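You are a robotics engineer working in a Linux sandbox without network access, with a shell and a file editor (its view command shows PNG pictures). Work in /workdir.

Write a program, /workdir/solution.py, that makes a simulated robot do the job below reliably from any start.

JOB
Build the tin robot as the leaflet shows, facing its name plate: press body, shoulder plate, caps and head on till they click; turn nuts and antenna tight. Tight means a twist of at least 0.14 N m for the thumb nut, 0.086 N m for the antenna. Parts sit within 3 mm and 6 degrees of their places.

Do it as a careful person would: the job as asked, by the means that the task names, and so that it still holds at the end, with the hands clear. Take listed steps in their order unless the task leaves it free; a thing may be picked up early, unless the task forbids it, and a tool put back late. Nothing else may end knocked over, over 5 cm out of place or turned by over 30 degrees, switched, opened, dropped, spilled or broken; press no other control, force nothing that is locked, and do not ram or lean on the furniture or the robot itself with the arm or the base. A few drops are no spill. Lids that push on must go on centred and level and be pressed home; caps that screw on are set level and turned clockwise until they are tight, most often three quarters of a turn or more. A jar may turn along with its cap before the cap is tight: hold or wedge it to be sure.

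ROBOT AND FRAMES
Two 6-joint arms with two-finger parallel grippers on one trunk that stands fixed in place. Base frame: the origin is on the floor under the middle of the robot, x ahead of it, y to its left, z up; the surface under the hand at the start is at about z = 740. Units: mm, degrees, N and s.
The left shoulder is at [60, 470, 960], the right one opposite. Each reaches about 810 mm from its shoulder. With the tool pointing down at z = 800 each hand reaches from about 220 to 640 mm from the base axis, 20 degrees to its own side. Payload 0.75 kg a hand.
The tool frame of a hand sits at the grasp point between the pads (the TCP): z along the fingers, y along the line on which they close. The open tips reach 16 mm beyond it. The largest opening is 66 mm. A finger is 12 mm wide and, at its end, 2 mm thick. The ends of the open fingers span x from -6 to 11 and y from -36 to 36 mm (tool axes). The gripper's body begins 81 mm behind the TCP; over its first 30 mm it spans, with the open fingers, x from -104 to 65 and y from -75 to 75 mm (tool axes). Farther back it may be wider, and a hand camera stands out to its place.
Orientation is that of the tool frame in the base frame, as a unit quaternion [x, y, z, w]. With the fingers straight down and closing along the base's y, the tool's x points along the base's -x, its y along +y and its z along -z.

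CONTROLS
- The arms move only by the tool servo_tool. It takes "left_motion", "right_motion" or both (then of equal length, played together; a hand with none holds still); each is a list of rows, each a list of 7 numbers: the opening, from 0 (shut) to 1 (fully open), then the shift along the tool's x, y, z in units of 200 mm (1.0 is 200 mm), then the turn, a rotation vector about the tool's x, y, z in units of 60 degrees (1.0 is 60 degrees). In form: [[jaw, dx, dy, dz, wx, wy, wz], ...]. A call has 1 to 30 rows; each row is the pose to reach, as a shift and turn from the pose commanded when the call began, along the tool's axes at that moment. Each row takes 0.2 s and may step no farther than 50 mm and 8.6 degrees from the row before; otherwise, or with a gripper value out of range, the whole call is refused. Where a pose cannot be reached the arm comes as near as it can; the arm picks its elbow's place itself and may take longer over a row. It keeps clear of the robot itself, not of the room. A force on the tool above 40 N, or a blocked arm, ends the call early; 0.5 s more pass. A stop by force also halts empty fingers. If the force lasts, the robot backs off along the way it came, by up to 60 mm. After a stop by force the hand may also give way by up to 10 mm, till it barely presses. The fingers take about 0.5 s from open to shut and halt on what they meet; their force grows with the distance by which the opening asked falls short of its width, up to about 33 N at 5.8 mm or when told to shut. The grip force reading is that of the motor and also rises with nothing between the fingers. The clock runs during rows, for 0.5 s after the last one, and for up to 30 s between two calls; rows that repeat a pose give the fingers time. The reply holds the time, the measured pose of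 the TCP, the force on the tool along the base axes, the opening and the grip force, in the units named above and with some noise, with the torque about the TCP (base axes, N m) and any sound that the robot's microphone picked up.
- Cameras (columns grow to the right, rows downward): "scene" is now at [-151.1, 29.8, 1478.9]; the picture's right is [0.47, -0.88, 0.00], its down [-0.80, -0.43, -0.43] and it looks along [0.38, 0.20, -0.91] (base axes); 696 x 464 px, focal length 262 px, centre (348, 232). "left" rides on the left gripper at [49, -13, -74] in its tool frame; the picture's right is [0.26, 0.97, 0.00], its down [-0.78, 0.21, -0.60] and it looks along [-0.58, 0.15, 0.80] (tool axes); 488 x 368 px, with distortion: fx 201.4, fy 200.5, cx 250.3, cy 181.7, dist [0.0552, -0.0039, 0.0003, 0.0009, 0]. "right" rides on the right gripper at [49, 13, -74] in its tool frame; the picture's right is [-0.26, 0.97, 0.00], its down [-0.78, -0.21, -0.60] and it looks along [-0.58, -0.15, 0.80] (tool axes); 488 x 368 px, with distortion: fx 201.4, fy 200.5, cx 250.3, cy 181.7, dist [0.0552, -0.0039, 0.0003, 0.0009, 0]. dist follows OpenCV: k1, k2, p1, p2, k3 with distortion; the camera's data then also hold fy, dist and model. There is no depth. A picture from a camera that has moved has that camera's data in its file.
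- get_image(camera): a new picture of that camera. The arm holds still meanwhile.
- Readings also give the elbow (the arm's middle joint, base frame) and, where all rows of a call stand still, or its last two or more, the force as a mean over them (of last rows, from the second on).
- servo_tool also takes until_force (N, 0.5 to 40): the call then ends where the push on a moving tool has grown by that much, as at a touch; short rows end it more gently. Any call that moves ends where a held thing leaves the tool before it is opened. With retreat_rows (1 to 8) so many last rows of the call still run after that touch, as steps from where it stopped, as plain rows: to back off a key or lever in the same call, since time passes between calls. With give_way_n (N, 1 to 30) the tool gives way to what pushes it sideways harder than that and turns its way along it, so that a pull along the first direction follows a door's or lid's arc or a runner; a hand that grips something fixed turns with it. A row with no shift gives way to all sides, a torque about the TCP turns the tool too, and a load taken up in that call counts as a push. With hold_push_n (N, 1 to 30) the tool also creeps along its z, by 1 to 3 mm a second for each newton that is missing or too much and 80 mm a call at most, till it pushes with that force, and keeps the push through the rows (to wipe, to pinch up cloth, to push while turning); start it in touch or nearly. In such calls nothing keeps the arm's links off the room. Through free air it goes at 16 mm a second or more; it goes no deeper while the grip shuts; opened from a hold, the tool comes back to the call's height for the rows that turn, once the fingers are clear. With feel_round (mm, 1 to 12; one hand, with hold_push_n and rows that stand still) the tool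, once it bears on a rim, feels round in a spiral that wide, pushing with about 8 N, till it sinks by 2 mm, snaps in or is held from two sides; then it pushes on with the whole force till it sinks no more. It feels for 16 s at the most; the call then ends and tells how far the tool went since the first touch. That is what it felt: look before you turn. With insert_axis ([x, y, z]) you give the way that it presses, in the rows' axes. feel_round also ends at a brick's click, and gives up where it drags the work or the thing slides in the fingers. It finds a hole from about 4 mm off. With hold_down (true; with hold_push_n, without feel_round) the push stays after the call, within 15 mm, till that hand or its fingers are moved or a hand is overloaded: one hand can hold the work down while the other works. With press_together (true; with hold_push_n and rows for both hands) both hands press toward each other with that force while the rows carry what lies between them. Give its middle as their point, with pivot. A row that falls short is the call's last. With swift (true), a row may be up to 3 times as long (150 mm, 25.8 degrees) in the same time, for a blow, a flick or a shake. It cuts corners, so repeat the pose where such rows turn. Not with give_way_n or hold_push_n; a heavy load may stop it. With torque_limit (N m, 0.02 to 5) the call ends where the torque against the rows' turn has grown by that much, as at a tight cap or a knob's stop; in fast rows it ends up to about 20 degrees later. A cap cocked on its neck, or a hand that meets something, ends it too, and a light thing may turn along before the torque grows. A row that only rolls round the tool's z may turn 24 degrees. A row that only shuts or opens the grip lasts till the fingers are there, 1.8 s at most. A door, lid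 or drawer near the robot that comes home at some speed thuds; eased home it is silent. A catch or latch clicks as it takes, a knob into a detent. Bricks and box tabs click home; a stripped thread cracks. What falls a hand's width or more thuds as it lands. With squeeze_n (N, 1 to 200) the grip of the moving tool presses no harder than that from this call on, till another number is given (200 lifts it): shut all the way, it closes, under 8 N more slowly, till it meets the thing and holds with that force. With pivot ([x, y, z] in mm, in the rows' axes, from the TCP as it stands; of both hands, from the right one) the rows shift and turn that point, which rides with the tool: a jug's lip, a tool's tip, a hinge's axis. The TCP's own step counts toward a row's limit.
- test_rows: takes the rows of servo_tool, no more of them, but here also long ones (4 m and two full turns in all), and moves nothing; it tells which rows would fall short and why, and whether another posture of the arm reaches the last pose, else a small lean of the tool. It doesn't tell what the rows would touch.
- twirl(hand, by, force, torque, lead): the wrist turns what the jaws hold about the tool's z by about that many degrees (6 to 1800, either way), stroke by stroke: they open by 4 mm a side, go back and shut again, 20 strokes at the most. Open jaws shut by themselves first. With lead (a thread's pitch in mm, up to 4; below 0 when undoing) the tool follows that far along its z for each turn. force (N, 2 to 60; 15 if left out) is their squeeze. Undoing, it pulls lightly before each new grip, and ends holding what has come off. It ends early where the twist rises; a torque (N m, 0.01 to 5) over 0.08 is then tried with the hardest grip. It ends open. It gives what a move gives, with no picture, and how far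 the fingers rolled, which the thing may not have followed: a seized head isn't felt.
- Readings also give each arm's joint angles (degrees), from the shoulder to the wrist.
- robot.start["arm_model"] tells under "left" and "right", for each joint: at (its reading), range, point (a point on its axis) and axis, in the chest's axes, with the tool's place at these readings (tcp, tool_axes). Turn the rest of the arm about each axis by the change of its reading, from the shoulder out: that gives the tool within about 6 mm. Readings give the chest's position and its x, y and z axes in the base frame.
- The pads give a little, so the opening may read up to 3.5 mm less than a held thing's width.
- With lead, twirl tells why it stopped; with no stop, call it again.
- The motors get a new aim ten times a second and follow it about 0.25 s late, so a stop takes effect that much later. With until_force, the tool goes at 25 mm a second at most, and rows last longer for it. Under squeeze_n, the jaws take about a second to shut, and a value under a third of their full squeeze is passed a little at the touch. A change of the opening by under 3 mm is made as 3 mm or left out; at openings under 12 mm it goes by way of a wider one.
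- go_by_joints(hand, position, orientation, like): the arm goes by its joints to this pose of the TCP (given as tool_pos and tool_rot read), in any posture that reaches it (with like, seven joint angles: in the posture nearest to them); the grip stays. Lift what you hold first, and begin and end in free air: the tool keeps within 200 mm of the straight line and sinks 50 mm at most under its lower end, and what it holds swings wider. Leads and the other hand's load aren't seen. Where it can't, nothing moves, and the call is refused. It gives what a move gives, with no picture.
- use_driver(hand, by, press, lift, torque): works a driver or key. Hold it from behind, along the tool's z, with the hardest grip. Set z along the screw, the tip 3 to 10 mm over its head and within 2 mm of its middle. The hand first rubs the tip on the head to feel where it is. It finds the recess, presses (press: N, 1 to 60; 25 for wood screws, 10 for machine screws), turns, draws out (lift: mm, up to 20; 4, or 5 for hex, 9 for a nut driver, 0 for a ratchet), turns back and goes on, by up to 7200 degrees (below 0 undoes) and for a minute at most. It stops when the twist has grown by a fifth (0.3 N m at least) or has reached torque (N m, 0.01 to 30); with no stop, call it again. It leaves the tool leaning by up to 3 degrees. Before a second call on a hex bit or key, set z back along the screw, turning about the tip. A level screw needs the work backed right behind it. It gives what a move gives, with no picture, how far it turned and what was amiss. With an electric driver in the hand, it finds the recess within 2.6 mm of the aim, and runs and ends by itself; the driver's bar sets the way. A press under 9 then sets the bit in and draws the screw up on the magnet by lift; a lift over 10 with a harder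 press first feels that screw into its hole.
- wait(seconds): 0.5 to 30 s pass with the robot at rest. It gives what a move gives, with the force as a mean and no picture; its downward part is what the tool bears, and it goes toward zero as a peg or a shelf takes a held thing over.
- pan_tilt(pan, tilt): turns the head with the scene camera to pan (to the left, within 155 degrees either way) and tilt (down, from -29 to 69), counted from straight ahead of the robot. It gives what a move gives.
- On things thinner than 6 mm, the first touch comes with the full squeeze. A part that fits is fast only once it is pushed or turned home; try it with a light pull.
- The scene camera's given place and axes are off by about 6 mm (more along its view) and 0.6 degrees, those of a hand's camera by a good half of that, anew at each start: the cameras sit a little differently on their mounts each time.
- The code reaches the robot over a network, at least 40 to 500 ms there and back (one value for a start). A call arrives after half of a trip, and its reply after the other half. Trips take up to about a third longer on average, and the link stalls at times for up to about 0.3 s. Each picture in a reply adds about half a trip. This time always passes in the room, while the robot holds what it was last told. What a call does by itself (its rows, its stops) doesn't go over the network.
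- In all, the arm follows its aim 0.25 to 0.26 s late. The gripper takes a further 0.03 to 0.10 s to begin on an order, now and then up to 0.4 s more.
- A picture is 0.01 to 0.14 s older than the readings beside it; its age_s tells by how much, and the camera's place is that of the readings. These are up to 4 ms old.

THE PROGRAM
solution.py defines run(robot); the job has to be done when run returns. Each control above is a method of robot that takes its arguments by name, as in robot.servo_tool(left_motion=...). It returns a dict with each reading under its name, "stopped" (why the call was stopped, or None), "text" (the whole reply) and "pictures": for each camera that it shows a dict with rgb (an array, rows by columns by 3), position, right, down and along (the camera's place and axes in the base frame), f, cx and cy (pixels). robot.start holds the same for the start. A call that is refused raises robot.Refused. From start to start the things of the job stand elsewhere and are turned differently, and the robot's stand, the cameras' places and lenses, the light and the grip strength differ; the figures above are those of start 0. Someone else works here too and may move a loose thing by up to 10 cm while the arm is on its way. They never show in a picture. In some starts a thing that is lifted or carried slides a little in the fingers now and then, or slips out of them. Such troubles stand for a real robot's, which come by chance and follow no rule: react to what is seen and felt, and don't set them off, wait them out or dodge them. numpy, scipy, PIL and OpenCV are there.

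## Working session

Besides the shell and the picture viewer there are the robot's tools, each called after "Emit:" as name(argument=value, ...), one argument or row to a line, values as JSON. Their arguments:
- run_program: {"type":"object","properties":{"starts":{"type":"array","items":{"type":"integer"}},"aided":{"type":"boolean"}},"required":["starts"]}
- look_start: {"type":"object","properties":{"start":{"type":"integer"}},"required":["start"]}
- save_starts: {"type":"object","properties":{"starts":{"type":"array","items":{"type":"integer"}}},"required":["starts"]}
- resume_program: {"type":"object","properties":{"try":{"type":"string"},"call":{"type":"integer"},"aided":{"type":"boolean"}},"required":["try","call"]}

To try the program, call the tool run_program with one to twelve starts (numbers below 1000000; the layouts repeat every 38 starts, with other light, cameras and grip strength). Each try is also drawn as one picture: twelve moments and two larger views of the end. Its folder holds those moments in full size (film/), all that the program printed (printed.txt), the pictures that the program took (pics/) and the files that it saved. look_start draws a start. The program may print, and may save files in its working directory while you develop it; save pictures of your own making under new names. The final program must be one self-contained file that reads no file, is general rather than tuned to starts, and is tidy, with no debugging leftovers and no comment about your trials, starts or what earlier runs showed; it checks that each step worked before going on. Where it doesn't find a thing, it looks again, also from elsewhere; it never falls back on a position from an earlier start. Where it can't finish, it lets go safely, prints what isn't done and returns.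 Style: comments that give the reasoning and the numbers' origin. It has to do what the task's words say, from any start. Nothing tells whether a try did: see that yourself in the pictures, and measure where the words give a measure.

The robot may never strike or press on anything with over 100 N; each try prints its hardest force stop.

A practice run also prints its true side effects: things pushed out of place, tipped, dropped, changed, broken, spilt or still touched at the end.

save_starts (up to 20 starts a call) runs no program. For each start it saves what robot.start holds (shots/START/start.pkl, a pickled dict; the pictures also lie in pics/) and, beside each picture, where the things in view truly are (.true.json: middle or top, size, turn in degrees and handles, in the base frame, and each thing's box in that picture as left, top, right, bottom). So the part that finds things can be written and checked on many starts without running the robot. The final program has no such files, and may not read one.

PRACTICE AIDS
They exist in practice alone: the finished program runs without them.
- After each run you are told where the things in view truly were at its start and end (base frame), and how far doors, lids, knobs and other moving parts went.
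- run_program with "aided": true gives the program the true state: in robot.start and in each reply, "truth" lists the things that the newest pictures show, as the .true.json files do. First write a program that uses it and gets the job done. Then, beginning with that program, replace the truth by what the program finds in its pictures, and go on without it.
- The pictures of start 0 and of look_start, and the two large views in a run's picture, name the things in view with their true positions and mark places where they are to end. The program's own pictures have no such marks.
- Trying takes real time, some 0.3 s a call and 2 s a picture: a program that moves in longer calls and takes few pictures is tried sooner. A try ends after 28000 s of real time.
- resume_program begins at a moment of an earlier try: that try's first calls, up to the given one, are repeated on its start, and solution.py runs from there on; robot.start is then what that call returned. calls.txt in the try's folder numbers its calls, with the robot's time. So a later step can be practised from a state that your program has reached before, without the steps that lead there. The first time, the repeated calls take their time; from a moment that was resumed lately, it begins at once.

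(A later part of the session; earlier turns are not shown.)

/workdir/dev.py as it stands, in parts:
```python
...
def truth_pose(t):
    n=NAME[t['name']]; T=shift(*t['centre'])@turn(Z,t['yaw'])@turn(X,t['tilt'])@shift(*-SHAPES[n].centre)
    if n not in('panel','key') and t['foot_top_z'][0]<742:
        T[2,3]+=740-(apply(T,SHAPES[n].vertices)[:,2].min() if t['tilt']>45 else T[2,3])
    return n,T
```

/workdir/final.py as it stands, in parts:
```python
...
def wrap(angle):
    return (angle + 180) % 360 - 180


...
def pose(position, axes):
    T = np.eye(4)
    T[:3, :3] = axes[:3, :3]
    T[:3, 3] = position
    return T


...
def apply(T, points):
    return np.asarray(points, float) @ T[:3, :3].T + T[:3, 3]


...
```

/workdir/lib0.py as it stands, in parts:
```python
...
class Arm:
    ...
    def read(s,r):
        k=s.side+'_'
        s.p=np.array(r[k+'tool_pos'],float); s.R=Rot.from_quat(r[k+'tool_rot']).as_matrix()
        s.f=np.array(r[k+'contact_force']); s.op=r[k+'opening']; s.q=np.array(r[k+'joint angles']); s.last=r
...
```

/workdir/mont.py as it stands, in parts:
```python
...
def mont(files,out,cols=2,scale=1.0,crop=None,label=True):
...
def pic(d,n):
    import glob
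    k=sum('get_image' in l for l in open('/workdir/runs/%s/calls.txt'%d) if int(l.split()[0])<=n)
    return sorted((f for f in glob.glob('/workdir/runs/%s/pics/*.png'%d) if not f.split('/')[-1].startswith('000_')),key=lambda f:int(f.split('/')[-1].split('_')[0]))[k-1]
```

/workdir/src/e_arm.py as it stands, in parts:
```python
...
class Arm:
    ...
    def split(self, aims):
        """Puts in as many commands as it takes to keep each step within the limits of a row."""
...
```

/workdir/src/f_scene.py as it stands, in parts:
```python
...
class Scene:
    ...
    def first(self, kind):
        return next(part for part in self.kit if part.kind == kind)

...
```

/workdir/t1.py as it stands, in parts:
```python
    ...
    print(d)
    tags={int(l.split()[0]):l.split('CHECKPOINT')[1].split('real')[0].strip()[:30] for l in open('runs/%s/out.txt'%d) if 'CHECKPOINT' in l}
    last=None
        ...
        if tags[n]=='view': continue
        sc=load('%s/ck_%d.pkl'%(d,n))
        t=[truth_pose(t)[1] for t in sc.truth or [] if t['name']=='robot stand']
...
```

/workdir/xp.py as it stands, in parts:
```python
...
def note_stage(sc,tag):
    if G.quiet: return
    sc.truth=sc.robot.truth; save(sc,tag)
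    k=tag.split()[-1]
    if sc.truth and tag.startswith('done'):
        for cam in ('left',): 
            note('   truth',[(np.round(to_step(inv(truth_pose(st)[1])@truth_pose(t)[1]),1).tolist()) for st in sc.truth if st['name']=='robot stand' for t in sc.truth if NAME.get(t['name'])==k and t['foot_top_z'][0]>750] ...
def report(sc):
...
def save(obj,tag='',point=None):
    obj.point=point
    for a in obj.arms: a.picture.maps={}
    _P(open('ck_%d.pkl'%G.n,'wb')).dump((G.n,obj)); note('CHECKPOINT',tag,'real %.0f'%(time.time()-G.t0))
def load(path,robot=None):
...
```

```bash
cd /workdir; cat src/g_find.py
```

```text
# ---------------------------------------------------------------------------
# Finding the parts: the scene camera shows where something lies, and a hand's camera what it is.
# ---------------------------------------------------------------------------

def grown(mask, by):
    return cv2.dilate(mask.astype(np.uint8), cv2.getStructuringElement(cv2.MORPH_ELLIPSE, (2 * by + 1,) * 2)) > 0


def opened(mask, size):
    """The mask without what is thinner than `size` pixels."""
    return ndimage.grey_opening(mask, size)


def islands(mask):
    """The mask's connected pieces, the largest first, each as an array of pixels (column, row)."""
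    labels, count = ndimage.label(mask, np.ones((3, 3)))
    return sorted((np.argwhere(labels == k + 1)[:, ::-1] for k in range(count)), key=len, reverse=True)


def posed(family, P):
    return [(P @ T, shape) for T, shape in family]


class View:
    """A picture with its camera's pose C, for comparing whole areas of colour."""

    def __init__(self, picture, C):
        self.picture, self.C, self.gains = picture, C, {}
        self.grid = np.dstack(np.meshgrid(np.arange(picture.width), np.arange(picture.height)))
        self.rays = (picture.rays(self.grid) @ C[:3, :3].T).reshape(picture.height, picture.width, 3)
        # A hole or a small black thing takes on the hue round it, but it is darker than any shadow.
        light = picture.tint[..., 2]
        self.pit = ramp(ndimage.grey_closing(light, 13) - light, 0.3, 0.7)
        self.bare = ramp(np.hypot(*np.moveaxis(picture.tint[..., :2], 2, 0)), 0.16, 0.07) * ramp(light, -1.3, -0.9) * (1 - self.pit)
        self.green = self.bare > 0.4

    def ground(self, uv, height=0.0):
        """Where the pixels lie on a level this far above the table."""
        rays = self.picture.rays(uv) @ self.C[:3, :3].T
        return self.C[:3, 3] + rays * (TABLE_Z + height - self.C[2, 3]) / np.minimum(rays[:, 2:], -0.05)

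    def pixels(self, points):
        return self.picture.project(apply(inv(self.C), points))

    def paint(self, bodies, window=np.s_[:, :], margin=0.0):
        """The colours that these posed shapes would show in a window of the picture; -1 where there is none."""
        rays = self.rays[window].reshape(-1, 3)
        depth, colours = (TABLE_Z - 10 - self.C[2, 3]) / np.minimum(rays[:, 2], -1e-6), np.full(len(rays), -1)
        for T, shape in bodies:
            d, c = (shape if margin else shape.painted).cast(apply(inv(T), self.C[:3, 3]), rays @ T[:3, :3], margin)
            colours[d < depth] = c[d < depth]
            depth = np.minimum(depth, d)
        return colours.reshape(self.rays[window].shape[:2])

    def window(self, bodies, samples=999):
        """The part of the picture that holds the shapes, thinned out to about so many samples a side."""
        uv = self.pixels(np.concatenate([apply(T, shape.vertices) for T, shape in bodies]))
        low, high = (np.clip(c, 0, [self.picture.width, self.picture.height]).astype(int) for c in (uv.min(0) - 1, uv.max(0) + 2))
        step = 1 + (high - low).max() // samples
        return np.s_[low[1]:high[1]:step, low[0]:high[0]:step]

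    def gain(self, colour):
        """What a pixel says for a shape that has this colour there: 1.3 if it has it too, -1 if it is bare table."""
        if colour not in self.gains:
            like = self.picture.likeness
            if colour == HOLE:
                # A hole shows its dark wall or the table, but not the bright paint round it.
                gain = 0.3 + np.maximum(1 - np.max([like(c) for c in (RED, BLUE, YELLOW, ORANGE)], axis=0), self.pit)
            elif colour == BLACK:
                gain = 0.3 + np.maximum(like(colour), self.pit) - 1.3 * self.bare
            else:
                # Steel mirrors the table, so the table's colour says less against it.
                gain = 0.3 + like(colour) * (1 - self.pit) - (0.7 if colour == STEEL else 1.3) * self.bare
            self.gains[colour] = gain.astype(np.float32)
        return self.gains[colour]


class Draft:
    """One answer to what a blob is: a part with its riders, at the pose P."""

    def __init__(self, part, family, rest, P):
        self.part, self.family, self.rest, self.P = part, family, rest, P

    def settle(self, view, blob):
        """Slides the draft to where it explains the most. Returns False if its size or main colour rules it out."""
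        # The first pass only centres it, since its size in the picture changes with its place.
        for nudges in ([0], np.linspace(-0.4, 0.4, 9)):
            bodies = posed(self.family, self.P)
            window = view.window(bodies, 3 * len(nudges) + 10)
            colours, area = view.paint(bodies, window), window[0].step ** 2
            uv, colours = view.grid[window][colours >= 0], colours[colours >= 0]
            main = np.bincount(np.r_[colours, TABLE]).argmax()
            # Of a steel part, the blob may hold no more than the face that doesn't mirror the table.
            if not (0.35 < len(uv) * area / len(blob) < (5 if main == STEEL else 2.8)
                    and view.picture.likeness(main)[blob[:, 1], blob[:, 0]].mean() > 0.12):
                return False
            shifts = blob.mean(0) - uv.mean(0) + np.array(list(product(nudges, nudges))) * math.sqrt(len(uv) * area)
            gains = area * sum(sample(view.gain(c), uv[colours == c][:, None] + shifts).sum(0) for c in np.unique(colours))
            self.gain = gains.max()
            self.move(view, view.pixels(apply(self.P, self.part.shape.centre)) + shifts[gains.argmax()], self.P)
        return True

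    def move(self, view, uv, P):
        """Lays the draft on the table with its middle at a pixel, turned as P is."""
        M = P @ inv(self.rest)
        spot = view.ground(uv, apply(self.rest, self.part.shape.centre)[2] - TABLE_Z)[0]
        self.P = shift(*spot[:2]) @ turn(Z, heading([M[0, 0] + M[1, 1], M[1, 0] - M[0, 1]])) @ self.rest

    def sharpen(self, view, fingers):
        """Fits the draft's edges, with some freedom off the table for a camera that isn't calibrated yet."""
        middle = shift(*apply(self.P, self.part.shape.centre))
        guess = Guess(middle)
        sightings = [Sighting(view.picture, shape, [inv(view.C), guess, inv(middle) @ T]) for T, shape in posed(self.family, self.P)]
        Belief((guess, [4, 4, 5, 2, 2, 9])).fit(sightings + fingers, (8, 4, 2))
        self.support = max(s.support for s in sightings)
        self.show(view, guess.value @ inv(middle) @ self.P)

    def show(self, view, fitted):
        """Paints the draft at the pose that was fitted, and sums up what the picture says for it."""
        self.fitted, bodies = fitted, posed(self.family, fitted)
        self.move(view, view.pixels(apply(fitted, self.part.shape.centre)), fitted)
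        window = view.window(bodies)
        self.colours = np.full(view.green.shape, -1)
        self.colours[window] = view.paint(bodies, window)
        self.gain = sum(view.gain(c)[self.colours == c].sum() for c in np.unique(self.colours) if c >= 0)
        self.quality = self.gain / 1.3 / max((self.colours >= 0).sum(), 1)
        return self

    def reversed(self, view):
        """The draft turned end for end within the same outline, so that only its marks can tell the two apart."""
        middle = self.part.shape.centre
        fitted = self.fitted @ shift(*middle) @ turn(self.rest[2, :3], 180) @ shift(*-middle)
        return Draft(self.part, self.family, self.rest, None).show(view, fitted)

    def same(self, other):
        if other.rest is not self.rest:
            return False
        repeat = REPEAT.get(self.part.kind, 360) if abs(self.rest[2, 2]) > 0.9 else 180 if self.part.kind in ENDS_ALIKE else 360
        return abs(wrap(heading((self.P @ inv(other.P))[:3, 0]) * 360 / repeat)) * repeat / 360 < 20

    def lead_over(self, other, view):
        """How many pixels speak for this draft against the other, leaving out slivers along the edges."""
        differ = opened(self.colours != other.colours, 2)
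        own, rival = self.colours[differ], other.colours[differ]
        # Brightness counts for a third, as it changes with the shade.
        mine, theirs, seen = (tint * [1, 1, 0.3] for tint in (TINTS[own], TINTS[rival], view.picture.tint[differ]))
        votes = ((2 * seen - mine - theirs) * (mine - theirs)).sum(1) / (((mine - theirs) ** 2).sum(1) + 1e-6)
        holes = (own == HOLE) * 1 - (rival == HOLE)
        return np.where(holes, holes * (2 * view.pit[differ] - 1), np.clip(votes, -1, 1)).sum()


class Finder(Scene):
    # Till the parts are found, the hands stay above the tallest of them, the stand's rods.
    UNKNOWN = (shift(500, 0, TABLE_Z), Shape(box(1000, 2000, 0, 100, BLACK)))
    SURE = 12       # A wrong draft leads by a few pixels at the most.
    sought = ()     # The parts that the last search did not find.
    puzzles = ()    # The places at which it saw something that it could not make out.
    scene_error = np.eye(4)     # The scene camera's true pose in the frame of its given one.

    def family(self, root):
        return [(inv(root.T) @ part.T, part.shape) for part in self.kit if part.root is root]

    def missing(self):
        return [part for part in self.kit if part.host is None and not part.guess]

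    def identify(self, view, blob, fingers):
        """The draft that explains the blob best, with its lead over the next best; None if there is none."""
        ways = {(part.kind, *(up.round(1) + 0)): (part, up) for part in self.kit if part.host is None for up in part.ups}
        drafts = []
        for part, up in ways.values():
            family, rest = self.family(part), resting(part.shape, up)
            for yaw in range(0, REPEAT.get(part.kind, 360) if abs(up[2]) > 0.9 else 360, 15):
                draft = Draft(part, family, rest, None)
                draft.move(view, blob.mean(0), turn(Z, yaw) @ rest)
                if draft.settle(view, blob):
                    drafts.append(draft)
                elif yaw == 0:
                    break
        best = []
        for draft in sorted(drafts, key=lambda draft: -draft.gain):
            if (sum(other.rest is draft.rest for other in best) < 4 and len(best) < 12 + 3 * len(draft.part.ups)
                    and draft.gain > 0.4 * max([other.gain for other in best] + [0]) and not any(map(draft.same, best))):
                best.append(draft)
        for draft in best:
            draft.sharpen(view, fingers)
        best = sorted((draft for draft in best if draft.support > 0.45), key=lambda draft: -draft.gain)
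        best[1:1] = [draft.reversed(view) for draft in best[:1]]
        best = [draft for k, draft in enumerate(best) if not any(map(draft.same, best[:k]))]
        for draft in best:
            draft.lead = min((draft.lead_over(other, view) for other in best if other is not draft), default=99)
        note_drafts(view, blob, best)
        return max(best, key=lambda draft: draft.lead, default=None)

    def beyond_table(self, points):
        return (points[..., :2] @ self.table[:, :2].T + self.table[:, 2]).max(-1)

    def scan(self, arm, point, hunches):
        """Finds what the arm's last picture shows besides the known parts.

        A thing that is partly hidden, or that could as well be another, waits for a better view. If there
        is such a thing near the point, its place is returned, and what it seems to be is added to `hunches`."""
        picture, C = arm.picture, arm.T @ arm.mount.value
        known = sorted((part for part in self.parts if not isinstance(part.root.host, Arm)
                        and 0 < apply(inv(C), part.centre)[2] < 330
                        and picture.inside(picture.project(apply(inv(C), part.centre)))), key=lambda part: -part.shape.radius)
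        if known:
            found = self.fit([arm], known, (8, 4, 2), 20)
            for part in known:
                if part.host is None and not part.built and part not in self.hidden:
                    if part.doubted and found[part] < FOUND:
                        note('  phantom', part.kind, part.centre)
                        self.forget(part)
                    part.doubted = found[part] < FOUND + 0.15 * part.doubted
            known = [part for part in known if part.root.guess and (found[part] > FOUND or part in self.hidden or part.built)]
        view, fingers = View(picture, arm.T @ arm.mount.value), self.fingers(arm, arm)
        hiding = [(view.C @ follow(s.chain)[0], s.shape) for s in fingers]
        blocked = grown(view.paint(hiding, margin=1.0) >= 0, 3) | ~picture.inside(view.grid, 2)
        # The leaflet's place is known only roughly, so its outline is taken from the picture: a wide area without green.
        behind = (view.paint(self.fixtures[:2], margin=15.0) >= 0) & grown(opened(~opened(view.green, 5), 35), 3)
        behind |= self.beyond_table(view.ground(view.grid)).reshape(blocked.shape) > 60
        rest = ~view.green & ~blocked & ~behind & (view.paint([(part.T, part.shape) for part in known], margin=3.0) < 0)
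        tried = []

        def blobs(mask):
            for blob in islands(opened(mask, 2)):
                spot = view.ground(blob.mean(0), 12)[0]
                # The smallest part covers 200 square millimetres, and steel may show only by half.
                if (len(blob) > 30 and len(blob) * (apply(inv(view.C), spot)[2] / picture.f[0]) ** 2 > 100
                        and np.linalg.norm(spot - view.C[:3, 3]) < 330 and self.beyond_table(spot) < 10):
                    yield blob, spot, np.linalg.norm(view.ground(blob, 12) - point, axis=1).min() < 35

        # Things that overlap in the picture are told apart by their colours.
        for colour in (None, BLUE, RED, YELLOW, WOOD, BLACK, None):
            for blob, spot, wanted in blobs(rest if colour is None else rest & (picture.likeness(colour) > 0.5)):
                if not self.missing() or any(np.linalg.norm(spot - other) < 8 for other in tried):
                    continue
                tried.append(spot)
                draft = self.identify(view, blob, fingers)
                # A piece of a large part can look like a small one, so a small one has to be seen whole.
                if (not draft or draft.lead <= self.SURE and not wanted
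                        or not picture.inside(view.pixels(apply(draft.fitted, draft.part.shape.vertices))).all()
                        or grown(blocked, 1)[draft.colours >= 0].mean() > 0.2 * (draft.part.shape.radius > 45)):
                    continue
                part = self.adopt(arm, draft, known)
                if part and draft.lead > self.SURE:
                    known += [member for member in self.kit if member.root is part]
                    rest &= ~grown(draft.colours >= 0, 3)
                    note('  found', part.kind, part.centre, part.T[2, :3], heading(part.T[:3, 0]))
                elif part:
                    hunches.append((draft.lead, part, part.T))
                    self.forget(part)
        return next((spot for _, spot, wanted in blobs(rest) if wanted and self.missing()), None)

    def adopt(self, arm, draft, seen):
        """Takes the draft for a known part of its kind that should be near there, or else for a missing one."""
        kin = [part for part in self.kit if part.kind == draft.part.kind and part.host is None and part not in seen]
        spot = apply(draft.P, draft.part.shape.centre)
        kin = [part for part in kin if part.guess and np.linalg.norm(part.centre - spot) < 45] + [part for part in kin if not part.guess]
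        if not kin:
            return None
        part, saved = kin[0], self.belief.save()
        before = dict(vars(part))
        self.lay(part, draft.P, 25, 10)
        family = [member for member in self.kit if member.root is part]
        if part.kind in ('stand', 'rack'):
            draft.lead = self.way_round(arm, part, family)
        # The right shape has some 70 to 85 % of its edges in the picture, a wrong one up to 55 %.
        if self.fit([arm], family, (4, 2))[part] > 0.6:
            part.doubted = not part.built
            return part
        self.belief.restore(saved)
        vars(part).update(before)
        return None

    def way_round(self, arm, part, family):
        """The stand's plate and the rack's block are alike end for end, and steel takes on the colours round it.

        So the edges decide which way they face. Returns by how much; a wrong way wins by 6 points at the most."""
        start, ways, scores = self.belief.save(), [part.links, part.links + [turn(Z, 180)]], []
        for part.links in ways:
            sightings = self.sightings(arm, family)
            self.belief.fit(sightings, (4, 2))
            scores.append(sum((2 * s.support - 1) * s.seen for s in sightings))
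            self.belief.restore(start)
        part.links = ways[np.argmax(scores)]
        note('  way round', part.kind, *scores)
        return np.ptp(scores)

    def viewpoint(self, arm, point, yaws, pitches):
        facing = heading(point - arm.linkage.shoulder)
        for yaw, pitch, distance in product(yaws, pitches, (225, 255, 290)):
            T = self.aimed(arm, point, downward(point, facing + yaw, pitch), distance, (0, -0.4))
            q, line_of_sight = arm.posture(T), np.linspace(point, (T @ arm.mount.value)[:3, 3], 12)[3:]
            if (q is not None and DECK.gaps(line_of_sight, np.full(9, 10.0)).min() > 0
                    and self.gaps(arm, arm.balls(q, Arm.FULL), self.obstacles(), ()).min() > 15):
                return q
        return None

    def inspect(self, point, aside=False):
        """Looks at a point from above, then from round about, till it is clear what lies there."""
        arms = sorted((arm for arm in self.arms if not arm.held),
                      key=lambda arm: np.linalg.norm(point - arm.linkage.shoulder) + 120 * self.parked(arm))
        hunches, aslant, views = [], (30, 20, 10, 0, 40), 0
        angles = [((0, 25, -25), (0, 12, 25, 40, -15, -30)), ((60, 40), aslant), ((-60, -40), aslant),
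                  ((0, 15, -15), aslant), ((130, 100), aslant), ((-130, -100), aslant)]
        for arm, (yaws, pitches) in product(arms, angles[aside:]):
            q = self.viewpoint(arm, point, yaws, pitches) if views < 6 else None
            if q is not None:
                self.park(arm.other)
                self.travel(arm, q, Arm.FULL)
                arm.shoot()
                note_view(self, arm, point)
                point, views = self.scan(arm, point, hunches), views + 1
                if point is None:
                    return
        self.puzzles = [*self.puzzles, point]
        for _, part, T in sorted(hunches, key=lambda hunch: -hunch[0])[:1]:
            if not part.guess:
                note('  hunch', part.kind, T[:3, 3])
                self.lay(part, T, 6, 4)

    def overview(self):
        """A picture of the whole table, with the pixels that the arms cover."""
        picture = Picture(self.robot.get_image(camera='scene')['pictures']['scene'])
        view = View(picture, picture.read @ self.scene_error)
        view.arms = np.zeros_like(view.green)
        for *centre, radius in np.concatenate([arm.balls() for arm in self.arms]):
            way = centre - view.C[:3, 3]
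            view.arms |= view.rays @ unit(way) > math.cos((radius + 25) / np.linalg.norm(way))
        return view

    def map_table(self, view):
        """The table is the hull of the largest green area, and the leaflet the largest white area on it."""
        top = cv2.convexHull(islands(opened(view.green, 3))[0].astype(np.int32))
        self.table = ConvexHull(view.ground(top)[:, :2]).equations
        tint = view.picture.tint
        white = (tint[..., 0] + tint[..., 1] > 0.15) & (np.abs(tint[..., 0] - tint[..., 1]) < 0.2) & (tint[..., 2] > 0.05)
        white &= cv2.fillConvexPoly(np.zeros(white.shape, np.uint8), top, 1) > 0
        sheet = islands(ndimage.binary_closing(white, np.ones((3, 3))))[0]
        foot = view.ground([(u, sheet[sheet[:, 0] == u, 1].max() + 0.5) for u in np.unique(sheet[:, 0])])
        # Parts in front of the leaflet notch its foot line, so the line that the most points lie on is taken.
        lines = [(a, unit(b - a)) for a, b in zip(foot, foot[len(foot) // 3:])]
        near = max((np.abs(np.cross(way, foot - a)[:, 2]) < 6 for a, way in lines), key=np.sum)
        slope, offset = np.polyfit(foot[near, 1], foot[near, 0], 1)
        y = (foot[near, 1].min() + foot[near, 1].max()) / 2
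        self.fixtures[1:] = [(shift(slope * y + offset, y, TABLE_Z) @ turn(Z, -heading([1, slope])), LEAFLET)]

    def calibrate(self, view):
        """The hands' cameras have placed the parts to some 2 mm, which tells where the scene camera truly is."""
        camera = Guess(view.C)
        Belief((camera, [6, 6, 10, 0.6, 0.6, 0.6])).fit(
            [Sighting(view.picture, part.shape, [Back(camera), part.T]) for part in self.parts], (9, 6, 3, 2))
        self.scene_error = inv(view.picture.read) @ camera.value
        note('scene', to_step(self.scene_error), self.fixtures[1][0][:2, 3])
        self.map_table(View(view.picture, camera.value))
        note('leaflet', self.fixtures[1][0][:2, 3])

    def gone(self, view, part):
        """Whether the scene picture shows bare table where the part should be, give or take 15 mm."""
        bodies = posed(self.family(part), part.T)
        window = view.window(bodies)
        own = view.paint(bodies, window) >= 0
        return own.any() and grown(opened(~view.green, 2), 4)[window][own].mean() < 0.4

    def leads(self, view):
        """Points at which the scene picture shows something besides the known parts."""
        known = view.paint([body for body in self.obstacles() if body is not self.UNKNOWN], margin=9.0) >= 0
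        inside = self.beyond_table(view.ground(view.grid)).reshape(known.shape) < -8
        blobs = islands(opened(~view.green & inside & ~known & ~view.arms, 2))
        return [view.ground(blob.mean(0), 12)[0] for blob in blobs if len(blob) > 7]

    def blind_spots(self, view):
        """Points round which the scene picture doesn't show all of the table, the most hidden first."""
        grid = np.array(list(product(range(220, 800, 95), range(-650, 800, 95), [TABLE_Z + 12])))
        round_about = (grid[:, None] + np.array(list(product(*[range(-45, 46, 15)] * 2, [-12])))).reshape(-1, 3)
        free = self.beyond_table(round_about) < 0
        for T, shape in self.obstacles():
            if shape is not self.UNKNOWN[1]:
                free &= shape.gaps(apply(inv(T), round_about + 5 * Z), np.zeros(len(free))) > 12
        hidden = (sample(~view.green * np.float32(1), view.pixels(round_about)) * free).reshape(len(grid), -1).mean(1)
        return [grid[k] for k in np.argsort(-hidden) if hidden[k] > 0.03]

    def search(self, view, needed):
        """Follows up the scene picture till nothing is missing. A glint can make one part look like another,
        so each is seen twice. Only for `needed` parts does the search go on where the scene camera can't see."""
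        visited, checked, self.puzzles = [self.left.T[:3, 3]], [], []

        def fresh(points, done):
            return [p for p in points if cdist([p], done or [Z]).min() > 20
                    and min(np.linalg.norm((p - arm.linkage.shoulder)[:2]) for arm in self.arms) < 800]

        while True:
            leads = fresh(self.leads(view), visited) if self.missing() else []
            doubted = fresh([part.centre for part in self.parts if part.doubted and part.host is None], checked)
            points = sorted(leads or doubted, key=lambda p: np.linalg.norm(p - visited[-1]))
            if not points and any(part in needed for part in self.missing()):
                points = fresh(self.blind_spots(view), visited)
            if not points:
                return
            note('lead', points[0], len(leads), len(doubted), [part.kind for part in self.missing()][:4])
            aside = bool(doubted and not leads)
            (checked if aside else visited).append(points[0])
            self.inspect(points[0], aside)

    def take_stock(self, needed):
        """Checks that the loose parts are still where they were, and looks for the missing ones."""
        if self.table is not None:
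            view = self.overview()
            for part in self.parts:
                if part.host is None and self.gone(view, part):
                    note('gone', part.kind, part.centre)
                    self.forget(part)
        if not any(part in needed or part not in self.sought for part in self.missing()):
            return
        for arm in self.arms:
            self.park(arm)
        self.left.call('pan_tilt', pan=0, tilt=50)
        view, first = self.overview(), self.scene_error is Finder.scene_error
        if first:
            self.map_table(view)
        self.fixtures.append(self.UNKNOWN)
        try:
            self.search(view, needed)
            if any(part in needed for part in self.missing()):
                self.search(view, needed)
        finally:
            self.fixtures.pop()
        if first:
            self.calibrate(view)
        self.sought = self.missing()
        for part in self.sought:
            self.lose(part)

    def seek(self, arm, part):
        """The part is not where it was thought to be; it may still be in the picture."""
        point, root = part.centre, part.root
        self.forget(root)
        self.scan(arm, point, [])
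        if not root.guess:
            raise Trouble('the %s is not where it was' % root.kind)
```

```bash
cd /workdir; cat > t.py <<'E'
from mont import *
d='runs/067_start72/'
mont([d+'ov_0561l.jpg',d+'ov_0565l.jpg',d+'ov_0565r.jpg',d+'pics/581_left.png'],'v/a.png',2,0.8)
E
python t.py; cat mont.py; ls runs/067_start72/pics | awk -F_ '$1>=540 && $1<=600' | grep png | tr '\n' ' '
```

```text
import sys,cv2,numpy as np
def mont(files,out,cols=2,scale=1.0,crop=None,label=True):
    ims=[]
    for f in files:
        im=cv2.imread(f) if isinstance(f,str) else f
        if crop: im=im[crop[1]:crop[3],crop[0]:crop[2]]
        im=cv2.resize(im,None,fx=scale,fy=scale,interpolation=cv2.INTER_CUBIC if scale>=1 else cv2.INTER_AREA)
        if label and isinstance(f,str): cv2.putText(im,'/'.join(f.split('/')[-3:]).replace('pics/',''),(2,12),0,0.45,(0,255,255),1)
        ims.append(im)
    h=max(i.shape[0] for i in ims); w=max(i.shape[1] for i in ims)
    rows=(len(ims)+cols-1)//cols
    M=np.zeros((rows*h,cols*w,3),np.uint8)
    for k,i in enumerate(ims):
        M[k//cols*h:k//cols*h+i.shape[0],k%cols*w:k%cols*w+i.shape[1]]=i
    cv2.imwrite(out,M)
if __name__=='__main__':
    mont(sys.argv[4:],sys.argv[1],int(sys.argv[2]),float(sys.argv[3]))
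def pic(d,n):
    import glob
    k=sum('get_image' in l for l in open('/workdir/runs/%s/calls.txt'%d) if int(l.split()[0])<=n)
    return sorted((f for f in glob.glob('/workdir/runs/%s/pics/*.png'%d) if not f.split('/')[-1].startswith('000_')),key=lambda f:int(f.split('/')[-1].split('_')[0]))[k-1]
541_left.png 542_right.png 544_scene.png 547_left.png 551_left.png 554_right.png 556_left.png 559_left.png 560_right.png 566_left.png 567_right.png 571_left.png 572_right.png 575_left.png 576_right.png 581_left.png 587_left.png 588_scene.png 590_left.png 594_left.png 597_right.png 599_left.png 
```

```bash
cd /workdir; cat > t.py <<'E'
from mont import *
d='067_start72'
ims=[cv2.resize(cv2.imread(pic(d,n)),(732,552),interpolation=cv2.INTER_CUBIC) for n in (560,561,564,565)]
mont(ims,'v/a.png',2,1.0)
E
python t.py
```

```text
(no output)
```

View /workdir/v/a.png

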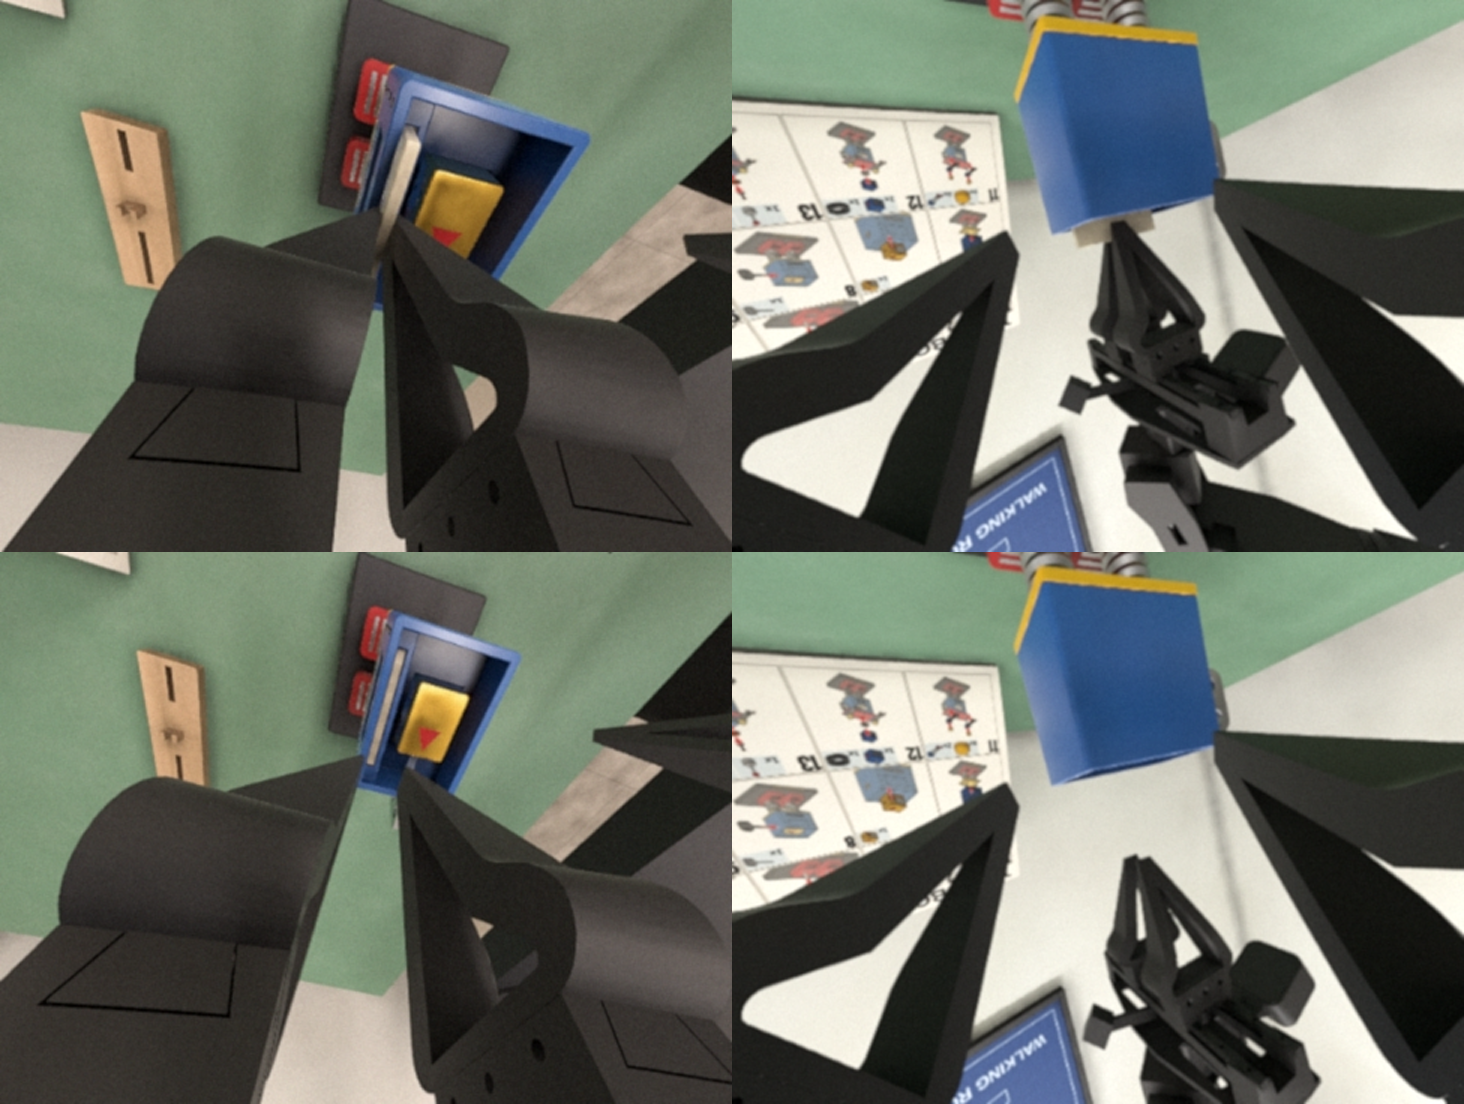

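```bash
cd /workdir; cat > t.py <<'E'
from xp import *
import glob,re,sys
for d in sorted(glob.glob('runs/06[3-7]_start*')):
    d=d[5:]
    try: L=open('runs/%s/out.txt'%d).read().split('\n')
    except: continue
    cks=[(int(l.split()[0]),l.split()[2:4]) for l in L if 'CHECKPOINT' in l and ('done' in l or 'held' in l)]
    k=[i for i,c in enumerate(cks) if c[1]==['done','key']]
    if not k: continue
    out=[];last=None
    for n,tag in cks[k[0]:]:
        try: sc=load('%s/ck_%d.pkl'%(d,n))
        except Exception as e: continue
        ks=[t for t in sc.truth if 'key' in t['name']]; st=[t for t in sc.truth if t['name']=='robot stand']
        if ks and st:
            v=(np.round(apply(inv(truth_pose(st[0])[1]),np.array(ks[0]['centre']))).astype(int).tolist(),ks[0]['tilt'],int(wrap(ks[0]['yaw']-st[0]['yaw'])))
            if v!=last: out.append('%s%s'%(tag[1][:3],str(v).replace(' ','')))
            last=v
    print(d,' '.join(out)[:420])
E
python t.py
```

```text
064_start55 key([35,9,129],3,0) arm([35,10,129],3,0)
065_start44 key([36,9,129],3,0) pan([36,9,129],3,-1) arm([36,10,129],3,0)
065_start68 key([37,10,129],3,0) pan([37,9,129],3,-1)
065_start74 key([37,8,129],3,0) cap([38,9,129],3,0)
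065_start83 key([36,9,129],3,-1) cap([37,9,129],3,-1) ant([37,9,129],3,-2)
066_start106 key([35,8,129],3,0)
066_start52 key([36,9,129],3,1) ant([37,9,129],3,0)
066_start58 key([35,11,129],3,1) arm([36,10,129],3,1) ant([37,9,129],3,1)
066_start73 key([36,10,129],3,0) arm([37,11,129],3,0) arm([36,11,129],3,0) cap([37,11,129],3,0) cap([36,11,129],3,0) hea([37,11,129],3,0)
067_start38 key([36,9,129],3,-1) arm([37,10,129],3,-1)
067_start39 key([36,9,129],3,0) pan([36,10,129],3,2) cap([37,10,129],3,2)
067_start51 key([35,8,129],3,-1) hea([35,8,129],3,-2)
067_start53 key([34,8,129],3,-1) arm([34,8,129],3,0)
067_start62 key([36,10,129],3,0) arm([36,10,129],3,1) cap([36,11,129],3,1) ant([36,11,129],3,0)
067_start72 key([36,9,129],3,0) pan([38,11,129],3,2) sho([119,-42,2],90,21)
```

```bash
cd /workdir; python - <<'E'
import json
j=json.load(open('shots/0/pics/000_scene.true.json'))
print(j.keys())
for t in j['things']:
    if 'key' in t['name'] or 'stand' in t['name'] or 'motor' in t['name']: print(t)
for k in j:
    if k!='things': print(k,str(j[k])[:600])
E
cat fin.py; grep -h "slid -1.50\|in place\|placed key\|nudged key" runs/067_start53/out.txt | sed -n 18,30p | cut -c1-120
```

```text
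dict_keys(['time_s', 'things'])
{'name': 'robot stand', 'centre': [496.0, 127.0, 790.0], 'size': [130.0, 100.0, 100.0], 'yaw': 49.0, 'tilt': 0, 'foot_top_z': [740.0, 840.0], 'box': [390, 137, 433, 180]}
{'name': 'spring motor', 'centre': [377.0, 466.0, 757.0], 'size': [36.0, 26.0, 34.0], 'yaw': 111.0, 'tilt': 0, 'foot_top_z': [740.0, 774.0], 'box': [304, 142, 317, 155]}
{'name': 'winding key', 'centre': [582.0, 376.0, 763.0], 'size': [68.0, 4.0, 38.0], 'yaw': -87.0, 'tilt': 0, 'foot_top_z': [744.0, 782.0], 'box': [351, 115, 368, 124]}
time_s 0.0
from xp import *
def check(d):
    "errors of the built robot from final.json: worst part by distance and by angle"
    F=json.load(open(d+'/final.json')); st=[truth_pose(t)[1] for t in F if t['name']=='robot stand']
    if not st: return 'no stand'
    st=st[0]; places={'stand':st}; out=[]
    for k,h,seat,*_ in STEPS:
        G_=places[k]=places[h]@shift(*seat); c=apply(G_,SHAPES[k].centre)
        C=[t for t in F if NAME.get(t['name'])==k]
        if not C: out.append((k,None,None,None)); continue
        t=min(C,key=lambda t:np.linalg.norm(t['centre']-c)); e=(t['centre']-c)@st[:3,:3]; rep=REPEAT.get(k,360)
        a=0 if rep==ROUND else wrap((t['yaw']-heading(st[:3,0]))*360/rep)*rep/360
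        out.append((k,e,a,t['tilt']))
    return out
if __name__=='__main__':
  for d in sys.argv[2:]:
    o=check(d)
    print(d[-11:].strip('/'),o if isinstance(o,str) else ' | '.join('%s unseen'%k if e is None else '%s %s y%d t%d'%(k,e.round(1),a,t) for k,e,a,t in o if e is None or np.linalg.norm(e)>float(sys.argv[1]) or abs(a)>2.5 or t>2.5))
630 placed key 0.79 -0.40 [ 0.   -1.15 -0.92  0.14  0.08 -0.9 ]
655   in place 19.30 [ 0.31 -0.63  0.   -0.15  0.18 -0.07]
690   slid -1.50 1.19 [-0.16 -0.16  0.   -0.27  0.26  0.13] 9.90
692   in place 1.32 [-0.27  0.02  0.    0.04  0.04  0.17]
742   in place 24.38 [-1.08 -3.87  0.   -1.42  1.09  0.09]
764   slid -1.50 0.20 [ 1.51 -0.07  0.   -0.3   0.07  0.1 ] 6.80
766   in place 0.45 [ 1.14 -0.19  0.   -0.03  0.28  0.19]
805   slid -1.50 0.37 [-0.73  0.13  0.   -0.08 -0.07 -0.09] 5.61
807   in place 0.24 [-0.28 -0.1   0.   -0.28  0.34  0.07]
845   slid -1.50 1.37 [ 0.15  0.06  0.   -0.1   0.01 -0.02] 6.71
847   in place 1.78 [ 0.43  0.04  0.   -0.51 -0.73  0.07]
886   slid -1.50 1.96 [-0.59 -0.73  0.   -0.09  0.06  0.  ] 10.00
888   in place 1.83 [-0.69 -0.44  0.   -0.18 -1.29  0.07]
```

View /workdir/runs/067_start72/film.png

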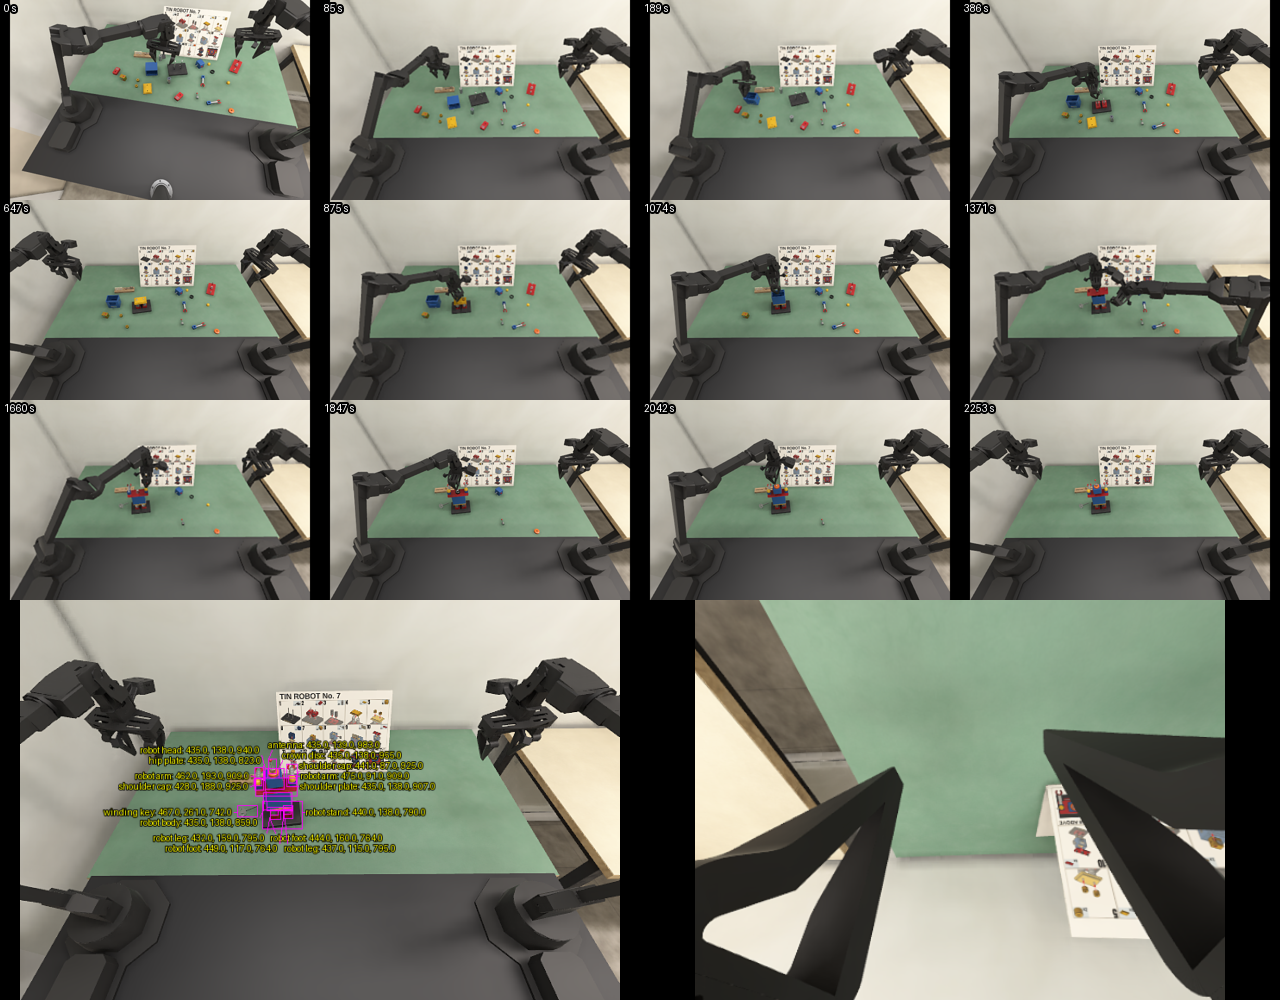

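```bash
cd /workdir; cat > t.py <<'E'
from xp import *
import glob,re,sys
for d in sorted(glob.glob('runs/0[3-6]?_start*')):
    d=d[5:]
    try: L=open('runs/%s/out.txt'%d).read().split('\n')
    except: continue
    idx=[i for i,l in enumerate(L) if 'CHECKPOINT done key' in l]
    if not idx: continue
    i=idx[0]; j=max([k for k in range(i) if 'CHECKPOINT held' in L[k]]+[0])
    sl=[' '.join(l.split()[2:4]+l.split()[-1:]) for l in L[j:i] if 'slid -1.5' in l or 'slid -6' in l]
    pl=[l.split()[4] for l in L[j:i] if 'placed key' in l]
    try: sc=load('%s/ck_%d.pkl'%(d,int(L[i].split()[0])))
    except Exception as e: print(d,sl,pl); continue
    g=lambda n:[t for t in sc.truth if n in t['name']]
    o=[]
    if g('key') and g('stand'):
        R=truth_pose(g('stand')[0])[1][:3,:3]
        for n in ('body','motor'):
            if g(n): o.append(((np.array(g('key')[0]['centre'])-g(n)[0]['centre'])@R).round(1))
    print(d,sl,pl,*o)
E
python t.py
```

```text
031_start4 ['-1.50 -0.85 3.39'] ['-0.19']
051_start0 ['-1.50 0.15 1.54'] ['-0.03']
052_start1 [] ['12.11', '12.18', '-0.12']
054_start1 ['-1.50 -0.68 9.73'] ['-0.42', '-0.61', '0.46']
054_start3 ['-1.50 -0.51 9.22'] ['-0.41', '-0.35', '-0.28']
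054_start5 ['-1.50 -0.87 7.06'] ['-0.54']
056_start21 ['-1.50 -0.36 6.82'] ['-0.60', '-0.54', '0.07']
059_start21 ['-1.50 -0.31 9.28'] ['-0.52', '-0.41', '-0.28']
060_start2010 ['-1.50 -1.77 5.46'] ['-0.97', '-0.91', '0.41'] [37.1  3.4 10. ] [37.  -0.6  0. ]
064_start55 ['-1.50 -0.54 3.40'] ['-0.07', '0.03', '-0.19'] [35.6  2.7 10. ] [36.2 -0.4  0. ]
065_start44 ['-1.50 -1.23 7.37'] ['-0.87', '-0.76', '-0.10'] [36.3  3.2 10. ] [36.2 -1.3  0. ]
065_start68 ['-1.50 -0.39 6.65'] ['0.14'] [36.8  4.1 10. ] [36.4 -0.3  0. ]
065_start74 ['-1.50 3.60 4.63', '-1.50 -0.91 3.35'] ['0.04'] [36.6  3.2 10. ] [37. -1.  0.]
065_start83 ['-1.50 0.10 7.86'] ['0.38'] [36.9  3.  10. ] [36.8  0.1  0. ]
066_start106 ['-1.50 -1.23 5.28'] ['-0.35', '-0.34', '-0.23'] [35.4  2.2 10. ] [35.4 -1.   0. ]
066_start52 ['-1.50 -0.69 4.53'] ['-0.13', '-0.08', '-0.02'] [35.9  3.4 10. ] [36.1  0.3  0. ]
066_start58 ['-1.50 -1.72 7.53'] ['-0.44', '-0.56', '-0.46'] [35.5  5.  10. ] [35.8  0.5  0. ]
066_start73 ['-1.50 -0.70 10.69'] ['-0.59', '-0.48', '-0.36'] [35.5  4.3 10. ] [35.8  0.7  0. ]
067_start38 ['-1.50 -1.30 8.18'] ['-0.42'] [35.8  4.3 10. ] [35.7 -0.8  0. ]
067_start39 ['-1.50 -0.85 7.76'] ['-0.50', '-0.52', '-0.10'] [35.1  3.3 10. ] [36.1 -1.   0. ]
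067_start51 ['-1.50 -1.38 4.33', '-1.50 -2.05 3.32'] ['-0.45'] [35.8  3.5 10. ] [36.2 -1.5  0. ]
067_start53 ['-1.50 -0.89 2.43'] ['-0.40'] [34.9  2.4 10. ] [36.1 -0.5  0. ]
067_start62 ['-1.50 -0.44 8.77'] ['-0.62', '-0.56', '-0.32'] [36.   3.5 10. ] [35.8 -0.1  0. ]
067_start72 ['-1.50 -0.75 5.31'] ['-1.05', '-0.99', '0.21'] [35.7  3.7 10. ] [36.2 -0.4  0. ]
```

```bash
cd /workdir; cat > t.py <<'E'
from mont import *
from xp import *
d='067_start72'
sc=load(d+'/ck_566.pkl')
ims=[]
for n in (540,567,590):
    L=[l for l in open('runs/%s/calls.txt'%d) if int(l.split()[0])==n]; print(L[0][:80])
    f=pic(d,n); j=json.load(open(f[:-3]+'json')); 
    C=pose(j['position'],np.c_[j['right'],j['down'],j['along']])@sc.scene_error
    P=apply(inv(C),sc.first('key').centre); u=(P[:2]/P[2]*j['f']+[j['cx'],j['cy']]).astype(int); print(f,u)
    im=cv2.imread(f)[u[1]-30:u[1]+45,u[0]-40:u[0]+35]
    ims.append(cv2.resize(im,None,fx=6,fy=6,interpolation=cv2.INTER_CUBIC))
mont(ims,'v/a.png',3,1.0)
E
python t.py
```

```text
540 1236.8 s get_image

/workdir/runs/067_start72/pics/588_scene.png [284 225]
567 1296.8 s get_image

/workdir/runs/067_start72/pics/615_scene.png [284 225]
590 1349.9 s servo_tool

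/workdir/runs/067_start72/pics/637_left.png [-111  593]Traceback (most recent call last):
  File "/workdir/t.py", line 12, in <module>
    ims.append(cv2.resize(im,None,fx=6,fy=6,interpolation=cv2.INTER_CUBIC))
               ~~~~~~~~~~^^^^^^^^^^^^^^^^^^^^^^^^^^^^^^^^^^^^^^^^^^^^^^^^^
cv2.error: OpenCV(4.12.0) /io/opencv/modules/imgproc/src/resize.cpp:4208: error: (-215:Assertion failed) !ssize.empty() in function 'resize'
```

View /workdir/v/a.png

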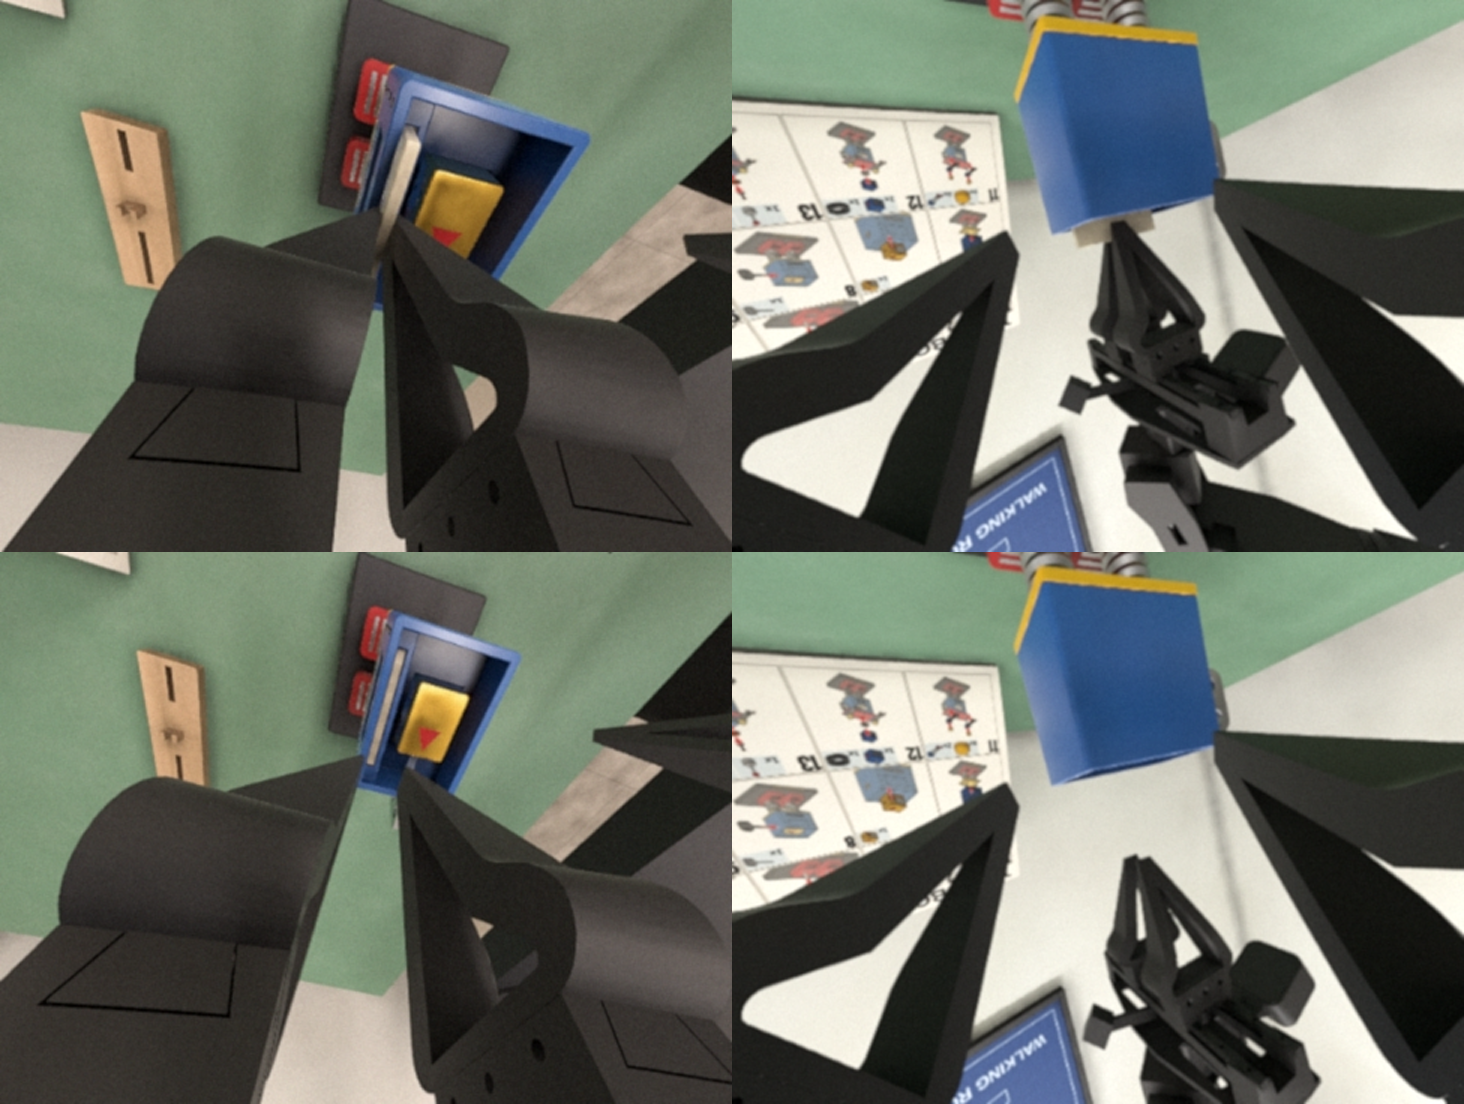

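```bash
cd /workdir; sed -i 's/(540,567,590)/(540,567,617)/' t.py; python t.py; ls runs/067_start72/pics/6[1-3]*.json | tr '\n' ' '; grep -n "^58[0-9]" runs/067_start72/calls.txt | cut -c1-100
```

```text
540 1236.8 s get_image

/workdir/runs/067_start72/pics/588_scene.png [284 225]
567 1296.8 s get_image

/workdir/runs/067_start72/pics/615_scene.png [284 225]
617 1400.3 s get_image

/workdir/runs/067_start72/pics/666_scene.png [284 225]
runs/067_start72/pics/612_left.json runs/067_start72/pics/613_right.json runs/067_start72/pics/615_scene.json runs/067_start72/pics/619_right.json runs/067_start72/pics/623_right.json runs/067_start72/pics/625_right.json runs/067_start72/pics/633_left.json runs/067_start72/pics/637_left.json runs/067_start72/pics/639_left.json 580:580 1324.1 s servo_tool
581:581 1325.5 s go_by_joints
582:582 1329.3 s servo_tool
583:583 1334.5 s servo_tool
584:584 1337.5 s servo_tool
585:585 1338.0 s get_image
586:586 1340.9 s servo_tool
587:587 1342.3 s servo_tool
588:588 1343.9 s servo_tool
589:589 1344.5 s get_image
```

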